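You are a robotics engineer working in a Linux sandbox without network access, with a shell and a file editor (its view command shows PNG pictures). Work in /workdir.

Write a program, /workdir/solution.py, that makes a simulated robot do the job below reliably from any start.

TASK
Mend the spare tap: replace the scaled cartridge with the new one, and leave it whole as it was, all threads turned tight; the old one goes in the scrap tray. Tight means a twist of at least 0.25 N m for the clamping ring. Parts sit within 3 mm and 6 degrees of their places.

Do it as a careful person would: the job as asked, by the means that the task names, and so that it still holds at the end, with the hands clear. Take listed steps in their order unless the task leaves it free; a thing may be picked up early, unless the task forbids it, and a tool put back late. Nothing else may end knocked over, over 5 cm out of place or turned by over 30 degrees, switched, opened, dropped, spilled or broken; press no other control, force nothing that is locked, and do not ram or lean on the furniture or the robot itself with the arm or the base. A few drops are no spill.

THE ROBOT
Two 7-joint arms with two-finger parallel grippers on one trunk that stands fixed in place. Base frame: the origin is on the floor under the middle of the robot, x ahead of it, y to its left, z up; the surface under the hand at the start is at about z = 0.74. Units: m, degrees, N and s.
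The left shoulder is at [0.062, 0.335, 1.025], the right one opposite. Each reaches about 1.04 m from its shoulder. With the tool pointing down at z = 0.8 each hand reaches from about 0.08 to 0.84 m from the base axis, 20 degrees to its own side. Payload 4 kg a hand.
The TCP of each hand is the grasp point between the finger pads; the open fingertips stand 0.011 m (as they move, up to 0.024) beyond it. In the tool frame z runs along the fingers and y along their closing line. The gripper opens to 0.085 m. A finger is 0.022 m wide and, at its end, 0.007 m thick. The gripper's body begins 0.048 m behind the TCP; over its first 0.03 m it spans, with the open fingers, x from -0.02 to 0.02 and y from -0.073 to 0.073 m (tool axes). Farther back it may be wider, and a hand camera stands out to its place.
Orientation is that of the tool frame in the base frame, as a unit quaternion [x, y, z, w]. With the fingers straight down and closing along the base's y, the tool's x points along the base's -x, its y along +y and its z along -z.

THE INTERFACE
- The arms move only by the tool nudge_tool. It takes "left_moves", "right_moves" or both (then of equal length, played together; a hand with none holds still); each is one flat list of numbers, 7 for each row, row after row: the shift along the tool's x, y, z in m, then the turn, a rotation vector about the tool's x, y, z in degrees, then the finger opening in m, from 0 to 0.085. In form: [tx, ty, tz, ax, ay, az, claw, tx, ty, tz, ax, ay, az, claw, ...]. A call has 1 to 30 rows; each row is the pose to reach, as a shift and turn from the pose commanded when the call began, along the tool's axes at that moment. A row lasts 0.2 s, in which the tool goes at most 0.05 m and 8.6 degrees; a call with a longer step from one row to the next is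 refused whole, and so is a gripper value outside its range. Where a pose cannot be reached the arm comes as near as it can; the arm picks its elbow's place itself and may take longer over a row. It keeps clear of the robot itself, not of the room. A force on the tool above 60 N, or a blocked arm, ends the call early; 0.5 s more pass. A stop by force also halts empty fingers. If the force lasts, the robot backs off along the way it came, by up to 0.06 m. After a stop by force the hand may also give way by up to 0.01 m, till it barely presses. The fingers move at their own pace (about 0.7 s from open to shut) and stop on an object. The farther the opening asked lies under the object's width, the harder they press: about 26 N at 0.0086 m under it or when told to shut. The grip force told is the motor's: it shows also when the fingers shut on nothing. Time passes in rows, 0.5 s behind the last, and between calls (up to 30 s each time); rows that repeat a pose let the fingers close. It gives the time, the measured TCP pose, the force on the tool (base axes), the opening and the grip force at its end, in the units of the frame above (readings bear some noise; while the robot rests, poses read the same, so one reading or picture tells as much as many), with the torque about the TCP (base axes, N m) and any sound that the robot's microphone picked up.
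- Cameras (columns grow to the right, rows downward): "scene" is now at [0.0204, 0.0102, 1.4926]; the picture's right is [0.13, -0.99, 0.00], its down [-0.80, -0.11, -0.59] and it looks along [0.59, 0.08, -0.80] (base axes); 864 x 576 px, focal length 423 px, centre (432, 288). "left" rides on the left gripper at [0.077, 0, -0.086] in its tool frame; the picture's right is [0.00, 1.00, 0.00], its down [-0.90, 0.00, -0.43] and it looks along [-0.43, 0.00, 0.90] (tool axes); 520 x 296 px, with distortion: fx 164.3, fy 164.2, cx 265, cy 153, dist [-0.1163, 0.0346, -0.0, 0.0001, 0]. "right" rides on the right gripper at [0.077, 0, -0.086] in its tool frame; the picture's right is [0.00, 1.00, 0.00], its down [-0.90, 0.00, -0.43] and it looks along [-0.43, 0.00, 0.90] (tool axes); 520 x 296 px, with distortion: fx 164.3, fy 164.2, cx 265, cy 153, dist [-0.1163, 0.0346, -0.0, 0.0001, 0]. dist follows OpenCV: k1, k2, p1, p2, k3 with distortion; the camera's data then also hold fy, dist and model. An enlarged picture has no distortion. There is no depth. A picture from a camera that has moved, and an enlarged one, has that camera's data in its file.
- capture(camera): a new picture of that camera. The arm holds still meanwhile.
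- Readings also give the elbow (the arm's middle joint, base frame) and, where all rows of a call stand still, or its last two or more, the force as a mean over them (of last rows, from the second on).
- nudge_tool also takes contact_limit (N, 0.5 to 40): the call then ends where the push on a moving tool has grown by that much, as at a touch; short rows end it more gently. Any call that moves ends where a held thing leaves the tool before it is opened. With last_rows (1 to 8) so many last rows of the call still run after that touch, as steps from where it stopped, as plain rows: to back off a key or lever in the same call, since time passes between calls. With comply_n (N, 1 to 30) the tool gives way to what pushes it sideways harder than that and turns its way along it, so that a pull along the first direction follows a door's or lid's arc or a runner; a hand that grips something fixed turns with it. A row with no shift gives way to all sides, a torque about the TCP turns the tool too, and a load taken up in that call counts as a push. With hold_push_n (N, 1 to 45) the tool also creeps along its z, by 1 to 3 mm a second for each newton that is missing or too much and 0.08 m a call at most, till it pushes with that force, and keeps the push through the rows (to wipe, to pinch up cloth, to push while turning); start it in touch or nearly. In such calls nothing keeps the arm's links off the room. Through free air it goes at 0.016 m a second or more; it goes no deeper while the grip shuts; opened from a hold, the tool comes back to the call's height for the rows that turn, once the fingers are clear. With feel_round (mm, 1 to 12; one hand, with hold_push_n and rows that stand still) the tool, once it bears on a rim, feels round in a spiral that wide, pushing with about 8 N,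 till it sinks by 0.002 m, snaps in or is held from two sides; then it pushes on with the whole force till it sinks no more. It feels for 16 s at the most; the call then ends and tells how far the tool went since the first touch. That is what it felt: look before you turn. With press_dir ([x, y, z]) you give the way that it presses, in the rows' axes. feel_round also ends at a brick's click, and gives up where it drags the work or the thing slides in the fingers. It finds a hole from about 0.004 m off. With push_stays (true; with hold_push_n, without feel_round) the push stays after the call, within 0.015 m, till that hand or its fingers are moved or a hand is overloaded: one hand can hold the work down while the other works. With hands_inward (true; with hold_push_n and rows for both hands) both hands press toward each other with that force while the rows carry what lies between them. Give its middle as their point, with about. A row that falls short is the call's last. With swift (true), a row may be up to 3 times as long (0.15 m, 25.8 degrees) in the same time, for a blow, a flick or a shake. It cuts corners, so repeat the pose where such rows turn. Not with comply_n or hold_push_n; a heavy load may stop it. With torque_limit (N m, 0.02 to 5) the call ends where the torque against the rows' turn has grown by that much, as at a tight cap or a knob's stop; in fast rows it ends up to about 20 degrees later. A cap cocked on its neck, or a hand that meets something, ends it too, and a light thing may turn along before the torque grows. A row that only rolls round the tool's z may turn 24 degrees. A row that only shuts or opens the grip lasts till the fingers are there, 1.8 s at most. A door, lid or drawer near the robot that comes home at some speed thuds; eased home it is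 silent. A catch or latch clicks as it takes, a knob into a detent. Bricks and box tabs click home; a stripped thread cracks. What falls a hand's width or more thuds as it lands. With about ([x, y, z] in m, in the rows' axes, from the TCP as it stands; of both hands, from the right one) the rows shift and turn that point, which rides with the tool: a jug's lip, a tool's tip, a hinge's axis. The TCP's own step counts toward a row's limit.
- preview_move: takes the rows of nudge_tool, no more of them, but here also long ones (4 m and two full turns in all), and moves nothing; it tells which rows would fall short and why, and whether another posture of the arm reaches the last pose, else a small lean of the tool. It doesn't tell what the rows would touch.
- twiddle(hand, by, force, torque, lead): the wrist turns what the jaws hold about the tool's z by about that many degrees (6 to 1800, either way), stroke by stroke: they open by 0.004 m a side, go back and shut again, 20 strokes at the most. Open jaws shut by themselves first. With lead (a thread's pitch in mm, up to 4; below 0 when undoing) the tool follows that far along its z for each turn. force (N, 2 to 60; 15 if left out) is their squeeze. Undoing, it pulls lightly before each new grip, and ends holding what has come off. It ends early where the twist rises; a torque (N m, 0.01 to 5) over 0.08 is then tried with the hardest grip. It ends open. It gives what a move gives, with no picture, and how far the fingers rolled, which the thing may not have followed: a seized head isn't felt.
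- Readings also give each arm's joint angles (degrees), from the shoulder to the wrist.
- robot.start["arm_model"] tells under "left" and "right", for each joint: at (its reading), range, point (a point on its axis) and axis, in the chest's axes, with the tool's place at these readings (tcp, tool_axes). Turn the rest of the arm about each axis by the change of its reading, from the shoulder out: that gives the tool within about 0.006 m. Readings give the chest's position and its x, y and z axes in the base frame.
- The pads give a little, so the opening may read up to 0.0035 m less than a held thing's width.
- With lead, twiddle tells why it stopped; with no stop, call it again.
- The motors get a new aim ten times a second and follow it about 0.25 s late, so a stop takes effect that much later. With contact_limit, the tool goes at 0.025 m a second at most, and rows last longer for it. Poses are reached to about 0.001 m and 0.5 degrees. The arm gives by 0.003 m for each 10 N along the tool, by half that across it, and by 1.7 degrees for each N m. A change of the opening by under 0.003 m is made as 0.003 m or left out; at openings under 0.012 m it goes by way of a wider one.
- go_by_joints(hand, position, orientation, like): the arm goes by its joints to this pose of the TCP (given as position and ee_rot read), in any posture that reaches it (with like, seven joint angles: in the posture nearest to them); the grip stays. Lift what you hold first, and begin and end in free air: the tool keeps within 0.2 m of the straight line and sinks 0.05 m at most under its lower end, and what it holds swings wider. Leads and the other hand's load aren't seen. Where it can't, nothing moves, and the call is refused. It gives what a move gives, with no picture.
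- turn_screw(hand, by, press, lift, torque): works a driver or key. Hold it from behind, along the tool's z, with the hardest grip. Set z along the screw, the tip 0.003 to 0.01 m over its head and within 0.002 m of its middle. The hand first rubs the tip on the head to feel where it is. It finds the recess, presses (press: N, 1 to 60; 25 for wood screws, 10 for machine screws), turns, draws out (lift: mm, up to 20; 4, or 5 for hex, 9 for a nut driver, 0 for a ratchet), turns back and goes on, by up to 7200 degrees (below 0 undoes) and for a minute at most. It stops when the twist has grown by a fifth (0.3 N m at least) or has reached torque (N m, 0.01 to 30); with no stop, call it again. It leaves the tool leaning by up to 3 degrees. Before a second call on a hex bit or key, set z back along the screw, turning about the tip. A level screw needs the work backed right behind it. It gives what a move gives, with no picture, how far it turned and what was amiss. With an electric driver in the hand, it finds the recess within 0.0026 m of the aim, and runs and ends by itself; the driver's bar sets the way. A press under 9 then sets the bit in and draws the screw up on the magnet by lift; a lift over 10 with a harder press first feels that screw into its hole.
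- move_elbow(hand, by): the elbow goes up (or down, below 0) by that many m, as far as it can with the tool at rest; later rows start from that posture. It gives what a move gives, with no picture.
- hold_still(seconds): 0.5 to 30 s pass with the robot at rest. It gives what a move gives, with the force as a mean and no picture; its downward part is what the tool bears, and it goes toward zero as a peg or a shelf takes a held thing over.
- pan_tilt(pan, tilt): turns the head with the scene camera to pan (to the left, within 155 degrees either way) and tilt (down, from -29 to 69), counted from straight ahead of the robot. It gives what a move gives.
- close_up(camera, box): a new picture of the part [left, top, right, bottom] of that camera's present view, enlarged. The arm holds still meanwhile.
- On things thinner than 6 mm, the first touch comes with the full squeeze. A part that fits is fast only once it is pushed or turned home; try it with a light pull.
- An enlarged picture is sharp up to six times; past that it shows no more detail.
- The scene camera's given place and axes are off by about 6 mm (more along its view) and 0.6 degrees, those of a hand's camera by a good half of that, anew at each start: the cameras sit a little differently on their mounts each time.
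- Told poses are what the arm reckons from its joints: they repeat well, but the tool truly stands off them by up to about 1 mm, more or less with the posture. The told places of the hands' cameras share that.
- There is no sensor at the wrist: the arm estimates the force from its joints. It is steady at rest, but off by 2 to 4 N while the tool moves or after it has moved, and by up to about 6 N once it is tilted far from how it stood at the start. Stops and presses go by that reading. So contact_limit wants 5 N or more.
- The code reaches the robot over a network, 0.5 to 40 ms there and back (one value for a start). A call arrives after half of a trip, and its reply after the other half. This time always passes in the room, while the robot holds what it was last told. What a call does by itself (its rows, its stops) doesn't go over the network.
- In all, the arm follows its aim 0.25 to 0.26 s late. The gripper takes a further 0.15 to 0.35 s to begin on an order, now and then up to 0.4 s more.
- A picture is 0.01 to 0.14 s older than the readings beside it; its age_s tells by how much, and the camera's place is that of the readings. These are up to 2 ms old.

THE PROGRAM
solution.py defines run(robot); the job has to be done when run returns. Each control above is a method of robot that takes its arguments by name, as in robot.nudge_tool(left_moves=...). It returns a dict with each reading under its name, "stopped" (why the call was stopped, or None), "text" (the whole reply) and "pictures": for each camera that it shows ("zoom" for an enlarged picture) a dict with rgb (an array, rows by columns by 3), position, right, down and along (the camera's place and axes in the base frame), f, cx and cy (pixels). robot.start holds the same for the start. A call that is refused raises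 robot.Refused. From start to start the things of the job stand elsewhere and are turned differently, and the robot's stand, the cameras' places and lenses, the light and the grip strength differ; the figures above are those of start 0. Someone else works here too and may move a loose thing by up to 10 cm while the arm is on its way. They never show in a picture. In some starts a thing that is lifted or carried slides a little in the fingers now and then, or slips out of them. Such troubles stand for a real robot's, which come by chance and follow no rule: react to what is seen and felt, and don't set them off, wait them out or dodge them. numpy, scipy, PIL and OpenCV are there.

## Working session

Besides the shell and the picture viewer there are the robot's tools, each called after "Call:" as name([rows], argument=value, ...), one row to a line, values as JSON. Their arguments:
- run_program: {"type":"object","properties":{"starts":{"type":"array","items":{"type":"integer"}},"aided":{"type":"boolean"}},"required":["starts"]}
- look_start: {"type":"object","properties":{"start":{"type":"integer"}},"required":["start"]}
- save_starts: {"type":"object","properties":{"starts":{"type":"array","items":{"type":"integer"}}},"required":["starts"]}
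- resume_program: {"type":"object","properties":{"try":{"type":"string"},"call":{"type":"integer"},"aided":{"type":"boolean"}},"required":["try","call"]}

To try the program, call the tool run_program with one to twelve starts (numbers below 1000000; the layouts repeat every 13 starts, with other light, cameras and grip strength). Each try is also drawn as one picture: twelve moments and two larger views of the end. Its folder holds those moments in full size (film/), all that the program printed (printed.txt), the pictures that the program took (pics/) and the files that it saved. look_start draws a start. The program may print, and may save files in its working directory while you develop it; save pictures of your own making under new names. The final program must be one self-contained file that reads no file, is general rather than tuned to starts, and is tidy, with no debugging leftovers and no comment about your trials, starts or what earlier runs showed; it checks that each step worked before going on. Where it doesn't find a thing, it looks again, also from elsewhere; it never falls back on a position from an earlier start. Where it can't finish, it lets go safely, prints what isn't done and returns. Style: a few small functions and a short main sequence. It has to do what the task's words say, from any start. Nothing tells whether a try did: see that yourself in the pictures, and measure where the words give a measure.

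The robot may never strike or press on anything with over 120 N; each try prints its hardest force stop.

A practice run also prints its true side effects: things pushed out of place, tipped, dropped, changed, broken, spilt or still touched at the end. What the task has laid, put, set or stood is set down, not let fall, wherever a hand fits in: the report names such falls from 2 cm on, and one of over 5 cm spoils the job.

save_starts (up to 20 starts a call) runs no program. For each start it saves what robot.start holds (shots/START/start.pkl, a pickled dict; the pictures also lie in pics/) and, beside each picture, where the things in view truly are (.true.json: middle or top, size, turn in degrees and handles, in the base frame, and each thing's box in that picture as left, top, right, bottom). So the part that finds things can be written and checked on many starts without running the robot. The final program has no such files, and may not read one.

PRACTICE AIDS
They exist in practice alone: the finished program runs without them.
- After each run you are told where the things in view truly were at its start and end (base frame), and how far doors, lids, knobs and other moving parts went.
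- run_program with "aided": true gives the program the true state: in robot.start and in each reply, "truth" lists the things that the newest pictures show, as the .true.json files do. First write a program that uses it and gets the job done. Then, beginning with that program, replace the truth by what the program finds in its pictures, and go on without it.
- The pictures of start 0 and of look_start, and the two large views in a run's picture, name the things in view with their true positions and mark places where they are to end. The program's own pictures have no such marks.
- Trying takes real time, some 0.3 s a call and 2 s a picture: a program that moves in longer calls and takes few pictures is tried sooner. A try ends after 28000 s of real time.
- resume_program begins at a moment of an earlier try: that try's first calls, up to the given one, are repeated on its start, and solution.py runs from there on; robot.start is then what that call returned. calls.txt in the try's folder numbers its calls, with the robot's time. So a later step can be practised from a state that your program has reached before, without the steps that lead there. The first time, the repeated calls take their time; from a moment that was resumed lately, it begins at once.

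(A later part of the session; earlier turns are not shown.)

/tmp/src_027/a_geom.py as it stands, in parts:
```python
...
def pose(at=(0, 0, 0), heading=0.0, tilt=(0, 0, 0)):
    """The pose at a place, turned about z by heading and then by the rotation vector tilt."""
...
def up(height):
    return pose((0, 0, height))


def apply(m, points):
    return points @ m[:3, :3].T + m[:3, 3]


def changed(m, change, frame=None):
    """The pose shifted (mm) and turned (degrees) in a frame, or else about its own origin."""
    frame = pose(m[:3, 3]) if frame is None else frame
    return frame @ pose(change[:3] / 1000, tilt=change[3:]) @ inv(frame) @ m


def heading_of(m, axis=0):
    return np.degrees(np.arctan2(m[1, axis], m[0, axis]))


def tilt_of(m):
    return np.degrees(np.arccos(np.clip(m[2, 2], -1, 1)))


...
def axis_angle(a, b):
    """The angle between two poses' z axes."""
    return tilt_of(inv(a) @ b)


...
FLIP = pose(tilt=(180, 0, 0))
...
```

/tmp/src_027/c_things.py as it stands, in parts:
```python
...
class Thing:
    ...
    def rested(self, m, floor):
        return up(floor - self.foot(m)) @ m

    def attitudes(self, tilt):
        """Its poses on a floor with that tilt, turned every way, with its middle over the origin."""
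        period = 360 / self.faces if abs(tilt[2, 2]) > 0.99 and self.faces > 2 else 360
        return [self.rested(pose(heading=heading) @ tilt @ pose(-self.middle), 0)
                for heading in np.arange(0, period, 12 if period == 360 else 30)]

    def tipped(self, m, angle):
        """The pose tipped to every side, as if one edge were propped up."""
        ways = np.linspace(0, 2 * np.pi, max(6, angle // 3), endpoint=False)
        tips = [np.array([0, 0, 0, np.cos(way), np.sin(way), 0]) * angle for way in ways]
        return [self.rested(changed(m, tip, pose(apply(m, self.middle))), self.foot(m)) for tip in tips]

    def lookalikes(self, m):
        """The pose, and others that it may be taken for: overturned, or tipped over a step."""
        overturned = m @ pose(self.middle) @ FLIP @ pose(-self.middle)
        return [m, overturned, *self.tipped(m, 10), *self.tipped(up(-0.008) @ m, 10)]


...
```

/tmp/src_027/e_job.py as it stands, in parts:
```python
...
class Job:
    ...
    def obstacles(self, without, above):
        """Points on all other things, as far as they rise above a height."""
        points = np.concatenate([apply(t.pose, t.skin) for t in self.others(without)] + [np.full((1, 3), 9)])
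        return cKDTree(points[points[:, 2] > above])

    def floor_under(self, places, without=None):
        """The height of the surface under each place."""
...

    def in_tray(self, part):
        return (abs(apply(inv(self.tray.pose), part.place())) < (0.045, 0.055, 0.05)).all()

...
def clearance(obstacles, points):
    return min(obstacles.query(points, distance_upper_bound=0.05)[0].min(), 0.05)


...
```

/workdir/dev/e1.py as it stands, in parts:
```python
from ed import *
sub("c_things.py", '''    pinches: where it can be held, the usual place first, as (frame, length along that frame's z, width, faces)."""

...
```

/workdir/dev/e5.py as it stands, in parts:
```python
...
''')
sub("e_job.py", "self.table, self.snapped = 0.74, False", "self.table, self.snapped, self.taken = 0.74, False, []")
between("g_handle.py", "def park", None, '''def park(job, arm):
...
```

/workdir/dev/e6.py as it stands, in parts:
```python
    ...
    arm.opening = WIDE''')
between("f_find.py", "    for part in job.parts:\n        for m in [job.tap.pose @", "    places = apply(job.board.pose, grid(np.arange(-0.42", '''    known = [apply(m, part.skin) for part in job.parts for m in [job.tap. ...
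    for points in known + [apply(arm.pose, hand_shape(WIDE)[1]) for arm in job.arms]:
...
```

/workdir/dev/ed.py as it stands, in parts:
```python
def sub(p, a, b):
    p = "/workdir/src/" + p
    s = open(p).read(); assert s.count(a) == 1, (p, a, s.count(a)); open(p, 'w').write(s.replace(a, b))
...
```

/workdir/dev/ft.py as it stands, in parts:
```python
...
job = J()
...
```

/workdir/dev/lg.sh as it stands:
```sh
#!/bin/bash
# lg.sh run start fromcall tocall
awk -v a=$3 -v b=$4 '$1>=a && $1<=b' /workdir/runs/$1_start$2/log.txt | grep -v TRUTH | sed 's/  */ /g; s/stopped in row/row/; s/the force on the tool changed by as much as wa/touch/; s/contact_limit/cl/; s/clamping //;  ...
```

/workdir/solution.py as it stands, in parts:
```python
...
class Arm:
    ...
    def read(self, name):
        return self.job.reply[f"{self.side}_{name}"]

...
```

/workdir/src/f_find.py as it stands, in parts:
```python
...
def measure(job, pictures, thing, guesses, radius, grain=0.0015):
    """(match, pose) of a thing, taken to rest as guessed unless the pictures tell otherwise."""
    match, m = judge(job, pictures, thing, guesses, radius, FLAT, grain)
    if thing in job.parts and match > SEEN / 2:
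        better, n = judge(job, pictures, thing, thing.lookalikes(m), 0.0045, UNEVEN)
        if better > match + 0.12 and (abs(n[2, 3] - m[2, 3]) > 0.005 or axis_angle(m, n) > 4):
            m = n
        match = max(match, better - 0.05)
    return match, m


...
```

Call:
run_program(starts=[64,65,66,67,68,69,70,71,72,73,74,75], aided=true)

```text
start 64: the program ran to its end; ended at 489 s after 274 calls; force stops 0; side effects: none; picture: runs/028_start64/film.png
truly, at the start (base frame, m): new cartridge middle [0.512, -0.236, 0.757], turned -85.0 degrees; domed shroud middle [0.693, -0.09, 0.878], turned 0.0 degrees; mixer lever middle [0.693, -0.123, 0.905], turned 0.0 degrees; tap scrap top [0.658, 0.08, 0.752], turned -90.0 degrees
truly, at the end (base frame, m): new cartridge middle [0.693, -0.091, 0.875], turned 1.0 degrees; domed shroud middle [0.693, -0.09, 0.878], turned 0.0 degrees; mixer lever middle [0.693, -0.123, 0.905], turned 0.0 degrees; scaled cartridge middle [0.647, 0.072, 0.787], turned 0.0 degrees; tap scrap top [0.658, 0.08, 0.752], turned -90.0 degrees
The tap is mended.
 274  489.1 END real 716

start 65: the program ran to its end; ended at 493 s after 279 calls; force stops 0; side effects: none; picture: runs/028_start65/film.png
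truly, at the start (base frame, m): new cartridge middle [0.471, -0.118, 0.757], turned 95.0 degrees; domed shroud middle [0.643, 0.06, 0.878], turned 0.0 degrees; mixer lever middle [0.643, 0.027, 0.905], turned 0.0 degrees; tap scrap top [0.608, 0.23, 0.752], turned -90.0 degrees; spare tap middle [0.643, 0.026, 0.812], turned 0.0 degrees
truly, at the end (base frame, m): new cartridge middle [0.644, 0.059, 0.875], turned 0.0 degrees; domed shroud middle [0.644, 0.06, 0.878], turned -82.0 degrees; mixer lever middle [0.644, 0.027, 0.905], turned 1.0 degrees; scaled cartridge middle [0.609, 0.228, 0.787], turned 0.0 degrees; tap scrap top [0.609, 0.23, 0.752], turned -90.0 degrees; scrap tray middle [0.609, 0.23, 0.76], turned -90.0 degrees
Trying again: the shroud slipped out of the hand.
 224  408.2 MISHAP the shroud slipped out of the hand
The tap is mended.
 279  493.5 END real 702

start 66: the program ran to its end; ended at 595 s after 334 calls; force stops 0; side effects: none; picture: runs/028_start66/film.png
truly, at the start (base frame, m): new cartridge middle [0.416, 0.019, 0.756], turned -92.0 degrees; domed shroud middle [0.593, 0.06, 0.878], turned 0.0 degrees; mixer lever middle [0.593, 0.027, 0.905], turned 0.0 degrees; tap scrap top [0.558, 0.23, 0.752], turned -90.0 degrees; scrap tray middle [0.558, 0.23, 0.76], turned -90.0 degrees; spare tap middle [0.593, 0.027, 0.812], turned 0.0 degrees
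truly, at the end (base frame, m): new cartridge middle [0.594, 0.059, 0.875], turned 1.0 degrees; domed shroud middle [0.594, 0.06, 0.878], turned 0.0 degrees; mixer lever middle [0.594, 0.027, 0.905], turned 1.0 degrees; scaled cartridge middle [0.558, 0.228, 0.787], turned 2.0 degrees; tap scrap top [0.558, 0.23, 0.752], turned -90.0 degrees; scrap tray middle [0.558, 0.23, 0.76], turned -90.0 degrees
Trying again: the new cartridge slipped out of the hand.
  37   72.9 MISHAP the new cartridge slipped out of the hand
Trying again: the scaled cartridge slipped out of the hand.
 172  334.6 MISHAP the scaled cartridge slipped out of the hand
The tap is mended.
 334  594.6 END real 809

start 67: the program ran to its end; ended at 437 s after 254 calls; force stops 0; side effects: none; picture: runs/028_start67/film.png
truly, at the start (base frame, m): new cartridge middle [0.562, -0.29, 0.783], turned 83.0 degrees; domed shroud middle [0.643, -0.04, 0.878], turned 0.0 degrees; mixer lever middle [0.643, -0.073, 0.905], turned 0.0 degrees; tap scrap top [0.608, 0.13, 0.752], turned -90.0 degrees; scrap tray middle [0.608, 0.13, 0.76], turned -90.0 degrees; spare tap middle [0.643, -0.073, 0.812], turned 0.0 degrees
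truly, at the end (base frame, m): new cartridge middle [0.644, -0.041, 0.875], turned -1.0 degrees; domed shroud middle [0.643, -0.04, 0.878], turned -86.0 degrees; mixer lever middle [0.644, -0.073, 0.905], turned 2.0 degrees; scaled cartridge middle [0.602, 0.128, 0.787], turned 0.0 degrees; tap scrap top [0.608, 0.13, 0.752], turned -90.0 degrees
Trying again: the shroud is not where it was.
 198  340.6 MISHAP the shroud is not where it was
The tap is mended.
 254  437.0 END real 630

start 68: the program ran to its end; ended at 409 s after 237 calls; force stops 0; side effects: none; picture: runs/028_start68/film.png
truly, at the start (base frame, m): new cartridge middle [0.542, -0.283, 0.783], turned 144.0 degrees; domed shroud middle [0.643, -0.04, 0.878], turned 0.0 degrees; mixer lever middle [0.643, -0.073, 0.905], turned 0.0 degrees; tap scrap top [0.608, 0.13, 0.752], turned -90.0 degrees; scrap tray middle [0.608, 0.13, 0.76], turned -90.0 degrees; spare tap middle [0.643, -0.073, 0.812], turned 0.0 degrees; red work board middle [0.663, -0.065, 0.744], turned -90.0 degrees
truly, at the end (base frame, m): new cartridge middle [0.644, -0.041, 0.875], turned 0.0 degrees; domed shroud middle [0.643, -0.04, 0.878], turned -1.0 degrees; mixer lever middle [0.643, -0.073, 0.905], turned -1.0 degrees; scaled cartridge middle [0.602, 0.128, 0.787], turned 0.0 degrees; tap scrap top [0.608, 0.13, 0.752], turned -90.0 degrees
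The tap is mended.
 237  409.0 END real 602

start 69: the program ran to its end; ended at 520 s after 291 calls; force stops 0; side effects: none; picture: runs/028_start69/film.png
truly, at the start (base frame, m): new cartridge middle [0.402, -0.01, 0.759], turned 101.0 degrees; domed shroud middle [0.593, 0.06, 0.878], turned 0.0 degrees; mixer lever middle [0.593, 0.027, 0.905], turned 0.0 degrees; tap scrap top [0.558, 0.23, 0.752], turned -90.0 degrees; scrap tray middle [0.558, 0.23, 0.76], turned -90.0 degrees; spare tap middle [0.593, 0.027, 0.812], turned 0.0 degrees
truly, at the end (base frame, m): new cartridge middle [0.594, 0.059, 0.875], turned 0.0 degrees; domed shroud middle [0.594, 0.06, 0.878], turned 2.0 degrees; mixer lever middle [0.593, 0.027, 0.905], turned -1.0 degrees; scaled cartridge middle [0.558, 0.23, 0.787], turned 0.0 degrees; tap scrap top [0.558, 0.23, 0.752], turned -90.0 degrees; scrap tray middle [0.558, 0.23, 0.76], turned -90.0 degrees
The tap is mended.
 291  520.0 END real 737

start 70: the program ran to its end; ended at 449 s after 259 calls; force stops 0; side effects: none; picture: runs/028_start70/film.png
truly, at the start (base frame, m): new cartridge middle [0.556, -0.203, 0.783], turned -40.0 degrees; domed shroud middle [0.643, 0.06, 0.878], turned 0.0 degrees; mixer lever middle [0.643, 0.027, 0.905], turned 0.0 degrees; tap scrap top [0.608, 0.23, 0.752], turned -90.0 degrees
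truly, at the end (base frame, m): new cartridge middle [0.643, 0.059, 0.875], turned 2.0 degrees; domed shroud middle [0.643, 0.06, 0.878], turned 1.0 degrees; mixer lever middle [0.643, 0.027, 0.905], turned 0.0 degrees; scaled cartridge middle [0.609, 0.229, 0.787], turned 0.0 degrees; tap scrap top [0.608, 0.23, 0.752], turned -90.0 degrees; scrap tray middle [0.608, 0.23, 0.76], turned -90.0 degrees
The tap is mended.
 259  449.0 END real 640

start 71: the program ran to its end; ended at 581 s after 328 calls; force stops 0; side effects: none; picture: runs/028_start71/film.png
truly, at the start (base frame, m): new cartridge middle [0.503, -0.302, 0.783], turned -9.0 degrees; domed shroud middle [0.593, -0.09, 0.878], turned 0.0 degrees; mixer lever middle [0.593, -0.123, 0.905], turned 0.0 degrees; tap scrap top [0.558, 0.08, 0.752], turned -90.0 degrees; scrap tray middle [0.558, 0.08, 0.76], turned -90.0 degrees; spare tap middle [0.593, -0.124, 0.812], turned 0.0 degrees
truly, at the end (base frame, m): new cartridge middle [0.593, -0.091, 0.875], turned 1.0 degrees; domed shroud middle [0.593, -0.09, 0.878], turned -1.0 degrees; mixer lever middle [0.593, -0.123, 0.905], turned 0.0 degrees; scaled cartridge middle [0.558, 0.078, 0.787], turned 0.0 degrees; tap scrap top [0.558, 0.08, 0.752], turned -90.0 degrees; spare tap middle [0.593, -0.124, 0.812], turned 0.0 degrees
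Trying again: the lever slipped out of the hand.
 229  382.0 MISHAP the lever slipped out of the hand
Trying again: the lever slipped out of the hand.
 270  462.8 MISHAP the lever slipped out of the hand
The tap is mended.
 328  580.7 END real 799

start 72: the program ran to its end; ended at 507 s after 279 calls; force stops 0; side effects: none; picture: runs/028_start72/film.png
truly, at the start (base frame, m): new cartridge middle [0.543, -0.159, 0.783], turned 144.0 degrees; domed shroud middle [0.643, 0.01, 0.878], turned 0.0 degrees; mixer lever middle [0.643, -0.023, 0.905], turned 0.0 degrees; tap scrap top [0.608, 0.18, 0.752], turned -90.0 degrees; scrap tray middle [0.608, 0.18, 0.76], turned -90.0 degrees; spare tap middle [0.643, -0.024, 0.812], turned 0.0 degrees
truly, at the end (base frame, m): new cartridge middle [0.642, 0.009, 0.875], turned 1.0 degrees; domed shroud middle [0.642, 0.01, 0.878], turned 0.0 degrees; mixer lever middle [0.643, -0.023, 0.905], turned 1.0 degrees; scaled cartridge middle [0.607, 0.179, 0.787], turned 0.0 degrees; tap scrap top [0.607, 0.18, 0.752], turned -90.0 degrees; scrap tray middle [0.607, 0.18, 0.76], turned -90.0 degrees
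Trying again: the lever slipped out of the hand.
 222  396.2 MISHAP the lever slipped out of the hand
The tap is mended.
 279  506.8 END real 717

start 73: the program ran to its end; ended at 464 s after 261 calls; force stops 0; side effects: none; picture: runs/028_start73/film.png
truly, at the start (base frame, m): new cartridge middle [0.611, -0.227, 0.783], turned -87.0 degrees; domed shroud middle [0.643, 0.01, 0.878], turned 0.0 degrees; mixer lever middle [0.643, -0.023, 0.905], turned 0.0 degrees; tap scrap top [0.608, 0.18, 0.752], turned -90.0 degrees; scrap tray middle [0.608, 0.18, 0.76], turned -90.0 degrees; spare tap middle [0.643, -0.024, 0.812], turned 0.0 degrees
truly, at the end (base frame, m): new cartridge middle [0.643, 0.009, 0.875], turned -1.0 degrees; domed shroud middle [0.643, 0.011, 0.878], turned 1.0 degrees; mixer lever middle [0.644, -0.022, 0.905], turned 1.0 degrees; scaled cartridge middle [0.608, 0.179, 0.787], turned 1.0 degrees; tap scrap top [0.608, 0.18, 0.752], turned -90.0 degrees; scrap tray middle [0.608, 0.18, 0.76], turned -90.0 degrees
Trying again: the lever lies otherwise than it seemed.
 237  427.7 MISHAP the lever lies otherwise than it seemed
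The tap is mended.
 261  463.9 END real 656

start 74: the program ran to its end; ended at 411 s after 235 calls; force stops 0; side effects: none; picture: runs/028_start74/film.png
truly, at the start (base frame, m): new cartridge middle [0.541, -0.154, 0.783], turned -12.0 degrees; domed shroud middle [0.643, 0.06, 0.878], turned 0.0 degrees; mixer lever middle [0.643, 0.027, 0.905], turned 0.0 degrees; tap scrap top [0.608, 0.23, 0.752], turned -90.0 degrees; scrap tray middle [0.608, 0.23, 0.76], turned -90.0 degrees
truly, at the end (base frame, m): new cartridge middle [0.644, 0.059, 0.875], turned 0.0 degrees; domed shroud middle [0.643, 0.06, 0.878], turned 0.0 degrees; mixer lever middle [0.643, 0.027, 0.905], turned 0.0 degrees; scaled cartridge middle [0.607, 0.228, 0.787], turned 0.0 degrees; tap scrap top [0.608, 0.23, 0.752], turned -90.0 degrees; scrap tray middle [0.608, 0.23, 0.76], turned -90.0 degrees
The tap is mended.
 235  411.0 END real 578

start 75: the program ran to its end; ended at 419 s after 241 calls; force stops 0; side effects: none; picture: runs/028_start75/film.png
truly, at the start (base frame, m): new cartridge middle [0.491, 0.001, 0.783], turned -35.0 degrees; domed shroud middle [0.593, 0.11, 0.878], turned 0.0 degrees; mixer lever middle [0.593, 0.077, 0.905], turned 0.0 degrees; tap scrap top [0.558, 0.28, 0.752], turned -90.0 degrees; scrap tray middle [0.558, 0.28, 0.76], turned -90.0 degrees; spare tap middle [0.593, 0.076, 0.812], turned 0.0 degrees; red work board middle [0.613, 0.085, 0.744], turned -90.0 degrees
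truly, at the end (base frame, m): new cartridge middle [0.594, 0.108, 0.875], turned 0.0 degrees; domed shroud middle [0.594, 0.11, 0.878], turned -2.0 degrees; mixer lever middle [0.594, 0.077, 0.905], turned 0.0 degrees; scaled cartridge middle [0.559, 0.279, 0.787], turned 0.0 degrees; tap scrap top [0.559, 0.28, 0.752], turned -90.0 degrees; scrap tray middle [0.559, 0.28, 0.76], turned -90.0 degrees
The tap is mended.
 241  418.6 END real 659
```

```bash
cd /workdir/dev; W=200 ./lg.sh 028 73 234 246 | grep -E "FIT|MISHAP|FOUND|HOLD"; OMP_NUM_THREADS=1 python3 vw.py $(W=200 ./lg.sh 028 73 234 241 | grep FIT | awk '{print "028:73:"$4}') 027:63:38 027:63:39 027:63:39e 028:73:$(W=200 ./lg.sh 028 73 234 241 | grep FIT | head -1 | awk '{print $4}')e; grep -E "FOUND|STEP|set down" ../runs/028_start69/log.txt | head -14 | cut -c1-170
```

```text
 237 427.7 FIT 41 lever match=0.44 col=1.00 p=[0.4627 0.0745 0.7411] h=-89.3 tilt=0.1 TRUE [0.462, 0.041, 0.753] yaw 1.0 tilt 0 err=[0.7 1.8 1. ]
 237 427.7 FIT 42 lever match=0.58 col=1.00 p=[0.4623 0.0741 0.7425] h=-89.1 tilt=6.1 TRUE [0.462, 0.041, 0.753] yaw 1.0 tilt 0 err=[0.6 0.4 1.9]
 237 427.7 MISHAP the lever lies otherwise than it seemed
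 240 430.5 FIT 43 lever match=0.49 col=1.00 p=[0.4618 0.0756 0.7425] h=-89.0 tilt=6.1 TRUE [0.462, 0.041, 0.753] yaw 1.0 tilt 0 err=[0.1 1.9 1.9]
 240 430.5 FIT 44 lever match=0.64 col=1.00 p=[0.4624 0.074 0.741 ] h=-88.6 tilt=1.2 TRUE [0.462, 0.041, 0.753] yaw 1.0 tilt 0 err=[0.3 1.1 0.8]
 246 442.2 FIT 45 lever match=0.77 col=1.00 p=[0.6422 0.0104 0.925 ] h=-90.2 tilt=0.8 TRUE [0.642, -0.023, 0.938] yaw 1.0 tilt 1 err=[ 0.2 1.5 -0.1]
 246 442.2 HOLD lever shift [-0.5 0.2 1.2] turn [ 0. -0.3 0.5] now [-0.7 0.1 26. ]
 246 442.2 FIT 46 tap match=0.56 col=0.99 p=[0.6432 0.0107 0.7491] h=-89.9 tilt=0.0 TRUE [0.643, -0.023, 0.812] yaw 0.0 tilt 0 err=[0.3 0.7 1.1]
   0    0.0 STEP survey  real 0
   8   10.9 STEP measure_tap  real 21
  15   28.2 STEP lay_ready new cartridge real 39
  28   48.1 FOUND new cartridge views 3 at [ 0.4104 -0.0057  0.7643] match 0.56 [ 0.4018 -0.0084  0.7582] tilt 90 TRUE [0.402, -0.01, 0.759] tilt 90
  38   76.7 set down new cartridge high -0.0004
  51   96.6 FOUND new cartridge views 3 at [ 0.3533 -0.2314  0.7543] match 0.64 [ 0.3573 -0.2314  0.7748] tilt 0 TRUE [0.358, -0.231, 0.775] tilt 0
  61  127.7 set down new cartridge high 0.0002
  74  148.5 FOUND new cartridge views 3 at [ 0.4076 -0.0521  0.7543] match 0.62 [ 0.4092 -0.0505  0.7748] tilt 0 TRUE [0.409, -0.053, 0.775] tilt 0
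  74  148.5 STEP take_off lever real 196
  83  171.4 set down lever high 0.0002
  85  174.4 STEP take_off shroud real 228
  94  193.2 set down shroud high 0.0001
  96  195.2 STEP unscrew clamping ring real 258
 140  271.7 STEP take_off clamping ring real 379
```

View /tmp/m.png

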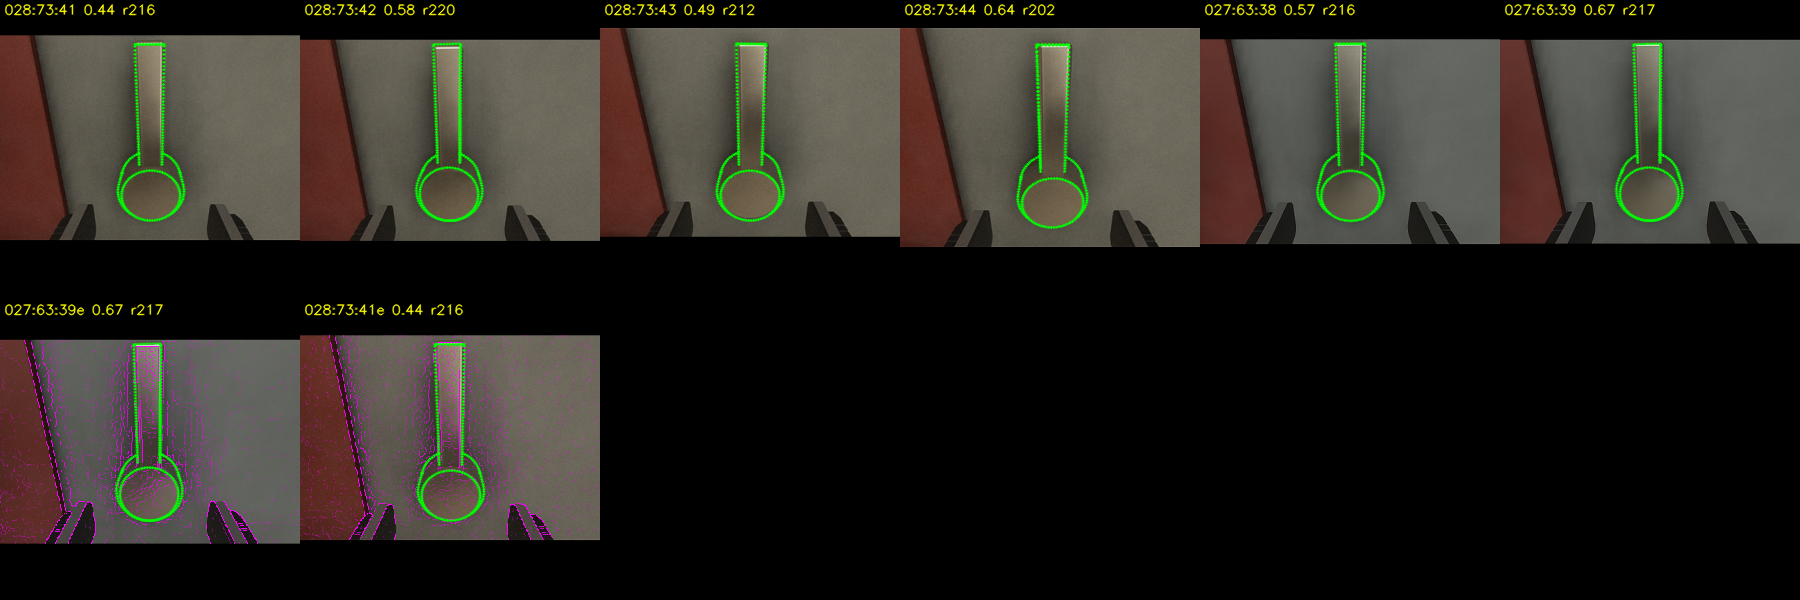

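```bash
cd /workdir/dev; python3 - <<'EOF'
from ed import *
sub("c_things.py", '''        """The pose, and others that it may be taken for: overturned, or tipped over a step."""
        overturned = m @ pose(self.middle) @ FLIP @ pose(-self.middle)
        return [m, overturned, *self.tipped(m, 10), *self.tipped(up(-0.008) @ m, 10)]
''', '''        """The pose, and others that it may be taken for: turned end for end, or tipped over a step."""
        swapped = changed(m, np.array([0, 0, 0, 0, 0, 180]), pose(apply(m, self.middle)))
        return [m, swapped, *self.tipped(m, 10), *self.tipped(up(-0.008) @ m, 10)]
''')
sub("c_things.py", '''        period = 360 / self.faces if abs(tilt[2, 2]) > 0.99 and self.faces > 2 else 360
        return [self.rested(pose(heading=heading) @ tilt @ pose(-self.middle), 0)
                for heading in np.arange(0, period, 12 if period == 360 else 30)]
''', '''        period = 360 / self.faces if abs(tilt[2, 2]) > 0.99 and self.faces > 2 else 360
        last = 0 if self.pose is None else heading_of(self.pose)
        return [self.rested(pose(heading=last + turn) @ tilt @ pose(-self.middle), 0)
                for turn in np.arange(0, period, 12 if period == 360 else 30)]
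''')
sub("e_job.py", '''    def in_tray(self, part):''', '''    def stands_free(self, part, m):
        """Whether the part is upright in this pose, with no step or other thing near enough to prop it up."""
        points = apply(m, part.skin)
        return tilt_of(m) < 3 and np.ptp(self.floor_under(points)) == 0 and \\
            clearance(self.obstacles(part, m[2, 3] + 0.004), points) > 0.012

    def in_tray(self, part):''')
sub("f_find.py", '''        if better > match + 0.12 and (abs(n[2, 3] - m[2, 3]) > 0.005 or axis_angle(m, n) > 4):
''', '''        differs = abs(n[2, 3] - m[2, 3]) > 0.005 or axis_angle(m, n) > 4
        if better > match + 0.1 and differs and not job.stands_free(thing, m):
''')
EOF
python3 build.py; OMP_NUM_THREADS=1 python3 t5.py 028:73:237 027:63:208 026:48:378 026:48:424 026:49:445 026:49:449 026:49:539 027:58:215 026:41:331 026:49:264 026:39:208 026:51:657
```

```text
1643 lines
028:73:237 lever 0.53 [0.4631 0.0428 0.754 ] axis [0. 0. 1.] tilt 0 TRUE [0.462, 0.041, 0.753] 1.0 0 0.4s
027:63:208 lever 0.62 [0.4601 0.018  0.7528] axis [ 0. -0.  1.] tilt 0 TRUE [0.46, 0.017, 0.753] 0.0 0 0.4s
026:48:378 clamping ring 0.66 [ 0.4037 -0.1775  0.7634] axis [-0.5  -0.87 -0.  ] tilt 90 TRUE [0.404, -0.178, 0.764] -30.0 90 0.4s
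026:48:424 clamping ring 0.68 [ 0.4016 -0.1769  0.7636] axis [-0.5  -0.87 -0.  ] tilt 90 TRUE [0.401, -0.178, 0.764] -30.0 90 0.4s
026:49:445 clamping ring 0.51 [0.4602 0.1646 0.7553] axis [ 0. -0. -1.] tilt 180 TRUE [0.459, 0.163, 0.752] 28.0 169 11.7s
026:49:449 clamping ring 0.69 [0.4613 0.1613 0.7501] axis [ 0.21 -0.05 -0.98] tilt 168 TRUE [0.459, 0.163, 0.752] 28.0 169 0.4s
026:49:539 clamping ring 0.64 [0.4678 0.161  0.7514] axis [ 0.19  0.05 -0.98] tilt 169 TRUE [0.466, 0.161, 0.753] 26.0 167 0.3s
027:58:215 shroud 0.64 [0.3928 0.0411 0.7533] axis [0. 0. 1.] tilt 0 TRUE [0.393, 0.04, 0.753] -6.0 0 2.8s
026:41:331 clamping ring 0.08 [ 0.612  -0.0581  0.792 ] axis [-0.47 -0.05  0.88] tilt 28 TRUE [0.646, -0.041, 0.886] 94.0 21 3.4s
026:49:264 shroud 0.15 [0.5983 0.1117 0.7883] axis [0. 0. 1.] tilt 0 TRUE [0.58, 0.112, 0.893] -6.0 40 3.6s
026:39:208 shroud 0.17 [0.647  0.0613 0.7883] axis [0. 0. 1.] tilt 0 TRUE [0.643, 0.066, 0.896] -2.0 21 4.1s
026:51:657 new cartridge 0.21 [ 0.7109 -0.0936  0.7939] axis [-0.93 -0.   -0.37] tilt 112 TRUE [0.676, -0.084, 0.897] 85.0 58 3.6s
```

```bash
cd /workdir/dev; cat build.py; python3 build.py final; awk 'length>120 {print FILENAME":"FNR": "length": "$0}' ../solution.py | cut -c12-; wc ../solution.py; python3 -m pyflakes ../solution.py 2>&1 | head; python3 - <<'EOF'
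import ast,re,collections
s=open('/workdir/solution.py').read(); t=ast.parse(s)
names=[n.name for n in ast.walk(t) if isinstance(n,(ast.FunctionDef,ast.ClassDef))]+[x.id for n in t.body if isinstance(n,ast.Assign) for x in ast.walk(n.targets[0]) if isinstance(x,ast.Name)]+[n.attr for n in ast.walk(t) if isinstance(n,ast.Attribute) and isinstance(n.ctx,ast.Store)]
print([n for n in set(names) if len(re.findall(r'\b'+n+r'\b',s))<2])
F=[(n.end_lineno-n.lineno+1,n.name) for n in ast.walk(t) if isinstance(n,ast.FunctionDef)]; print(len(F),sorted(F)[-15:])
EOF
python3 build.py
```

```text
import sys, re, glob
final = "final" in sys.argv
files = sorted(glob.glob("/workdir/src/[a-y]_*.py")) + ([] if final else ["/workdir/src/z_dev.py"])
s = "".join(open(f).read() for f in files)
if final: s = "".join(l for l in s.splitlines(True) if not l.rstrip().endswith("#dev"))
open("/workdir/solution.py", "w").write(s)
compile(s, "solution.py", "exec"); print(len(s.splitlines()), "lines")
1487 lines
.py:279: 127:         strength = self.strength(self.pixels(points + shifts[:, None]), self.normals(points, ways), grain * self.scale(points))
.py:404: 129:         self.stands = np.array([self.rested(tilt @ spin, 0) for tilt in rests for spin in spins[:None if tilt is ON_SIDE else 1]]
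.py:483: 125:               for wide, thick, start, end in ((11, 7, tip - 38, tip), (11, 14, tip - 38, tip - 16), (14, 31, -48, tip - 38))]
.py:537: 121:         slope = np.arccos(z / length) + np.arccos((FOREARM ** 2 + length ** 2 - UPPER_ARM ** 2) / (2 * FOREARM * length))
.py:545: 128:         return abs(twist - 60 * self.sign) + abs(swing) if abs(swing) < 100 and 20 < bend < 114 and abs(twist) < 150 else np.inf
.py:701: 124:                 heights[((local > deck.min(0)) & (local < deck.max(0)))[:, :2].all(1)] = thing.pose[2, 3] + deck[:, 2].max()
.py:729: 124:     body = [hand_shape(round(max(opening, 0), 3))[1] for opening in (arm.read("width"), arm.opening)[:1 if arm.part else 2]]
.py:833: 133:             options.append((m, eye, 0.1 * hidden(tap, place + grid((-0.02, 0.02), (-0.02, 0.02)), eye).sum() + arm.strain(m) / 3000))
.py:835: 144:         chosen.append(min(options, key=lambda o: o[2] - min((norm(o[1] - eye) for _, eye, _ in chosen), default=-gap(pose(o[1]), pose(place)))))
.py:841: 133:     arms = sorted(job.arms, key=lambda arm: (arm.strain(arm.over(place + (0, 0, 0.05))) == np.inf, arm is not (job.busy or job.arm)))
.py:871: 129:     return best_of([judge(job, pictures, part, upright, 0.006, UNEVEN), judge(job, pictures, part, tipped, 0.02, UNEVEN, 0.002)])
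.py:890: 127:     known = [apply(m, part.skin) for part in job.parts for m in [job.tap.pose @ up(part.seat)] + [part.pose] * (not part.lost)]
.py:923: 127:         on_tap, pictures = place[2] > job.table + 0.12, views(job, place, 0.03 + norm(thing.middle - thing.skin, axis=1).max())
.py:1040: 123:         line, shut, ajar = np.linspace((0, 0, 0), (0, 0, length), 20), hand_shape(width + 0.002), hand_shape(width + 0.009)
.py:1049: 131:                 held, grip = length * np.mean((abs(x) < 0.009) & (-0.03 < z) & (z < -0.003)), frame @ tips @ up(-fingertips(width))
.py:1052: 130:                     weak = 20000 * max(0, 0.012 - held) + 12000 * (0.009 - bite) + 2000 * norm((frame @ tips)[:3, 3] - part.heavy)
.py:1060: 122:     free = (leans < LEAN) & (abs(hands[:, 2, 1]) < 0.5) & ((corners @ hands[:, 2, :3].T + hands[:, 2, 3]).min(0) > 0.0005)
.py:1067: 144:     return [pose((0, 0, rise) - back * hand[:3, 2]) for back, rise in ((0, 0), (0.015, 0), (0.03, 0), (0.045, 0), (0.045, 0.03), (0.045, 0.06))]
.py:1071: 127:     """How near the hand, open or shut, comes to other things on its way to a pose, as a price; infinite if it touches them."""
.py:1168: 129:     near = [part for part in job.parts if part not in job.fitted and not part.lost and norm(part.place() - wanted.place()) < 0.1]
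.py:1400: 126:             _, stopped = turn_ring(job, min(left, fast) if fast > 25 else left, step=20 if fast > 25 else 6, torque_limit=0.3)
 1487  8664 69000 ../solution.py
python3.13: No module named pyflakes
[]
157 [(15, 'judge'), (15, 'views'), (16, 'changes'), (16, 'turn_till_tight'), (17, 'best_grip'), (17, 'unscrew'), (18, 'any_grips'), (18, 'arc'), (18, 'press_on'), (20, 'scrap'), (23, 'survey'), (25, 'measure_tap'), (26, 'pick'), (26, 'run'), (27, 'put_on')]
1643 lines
```

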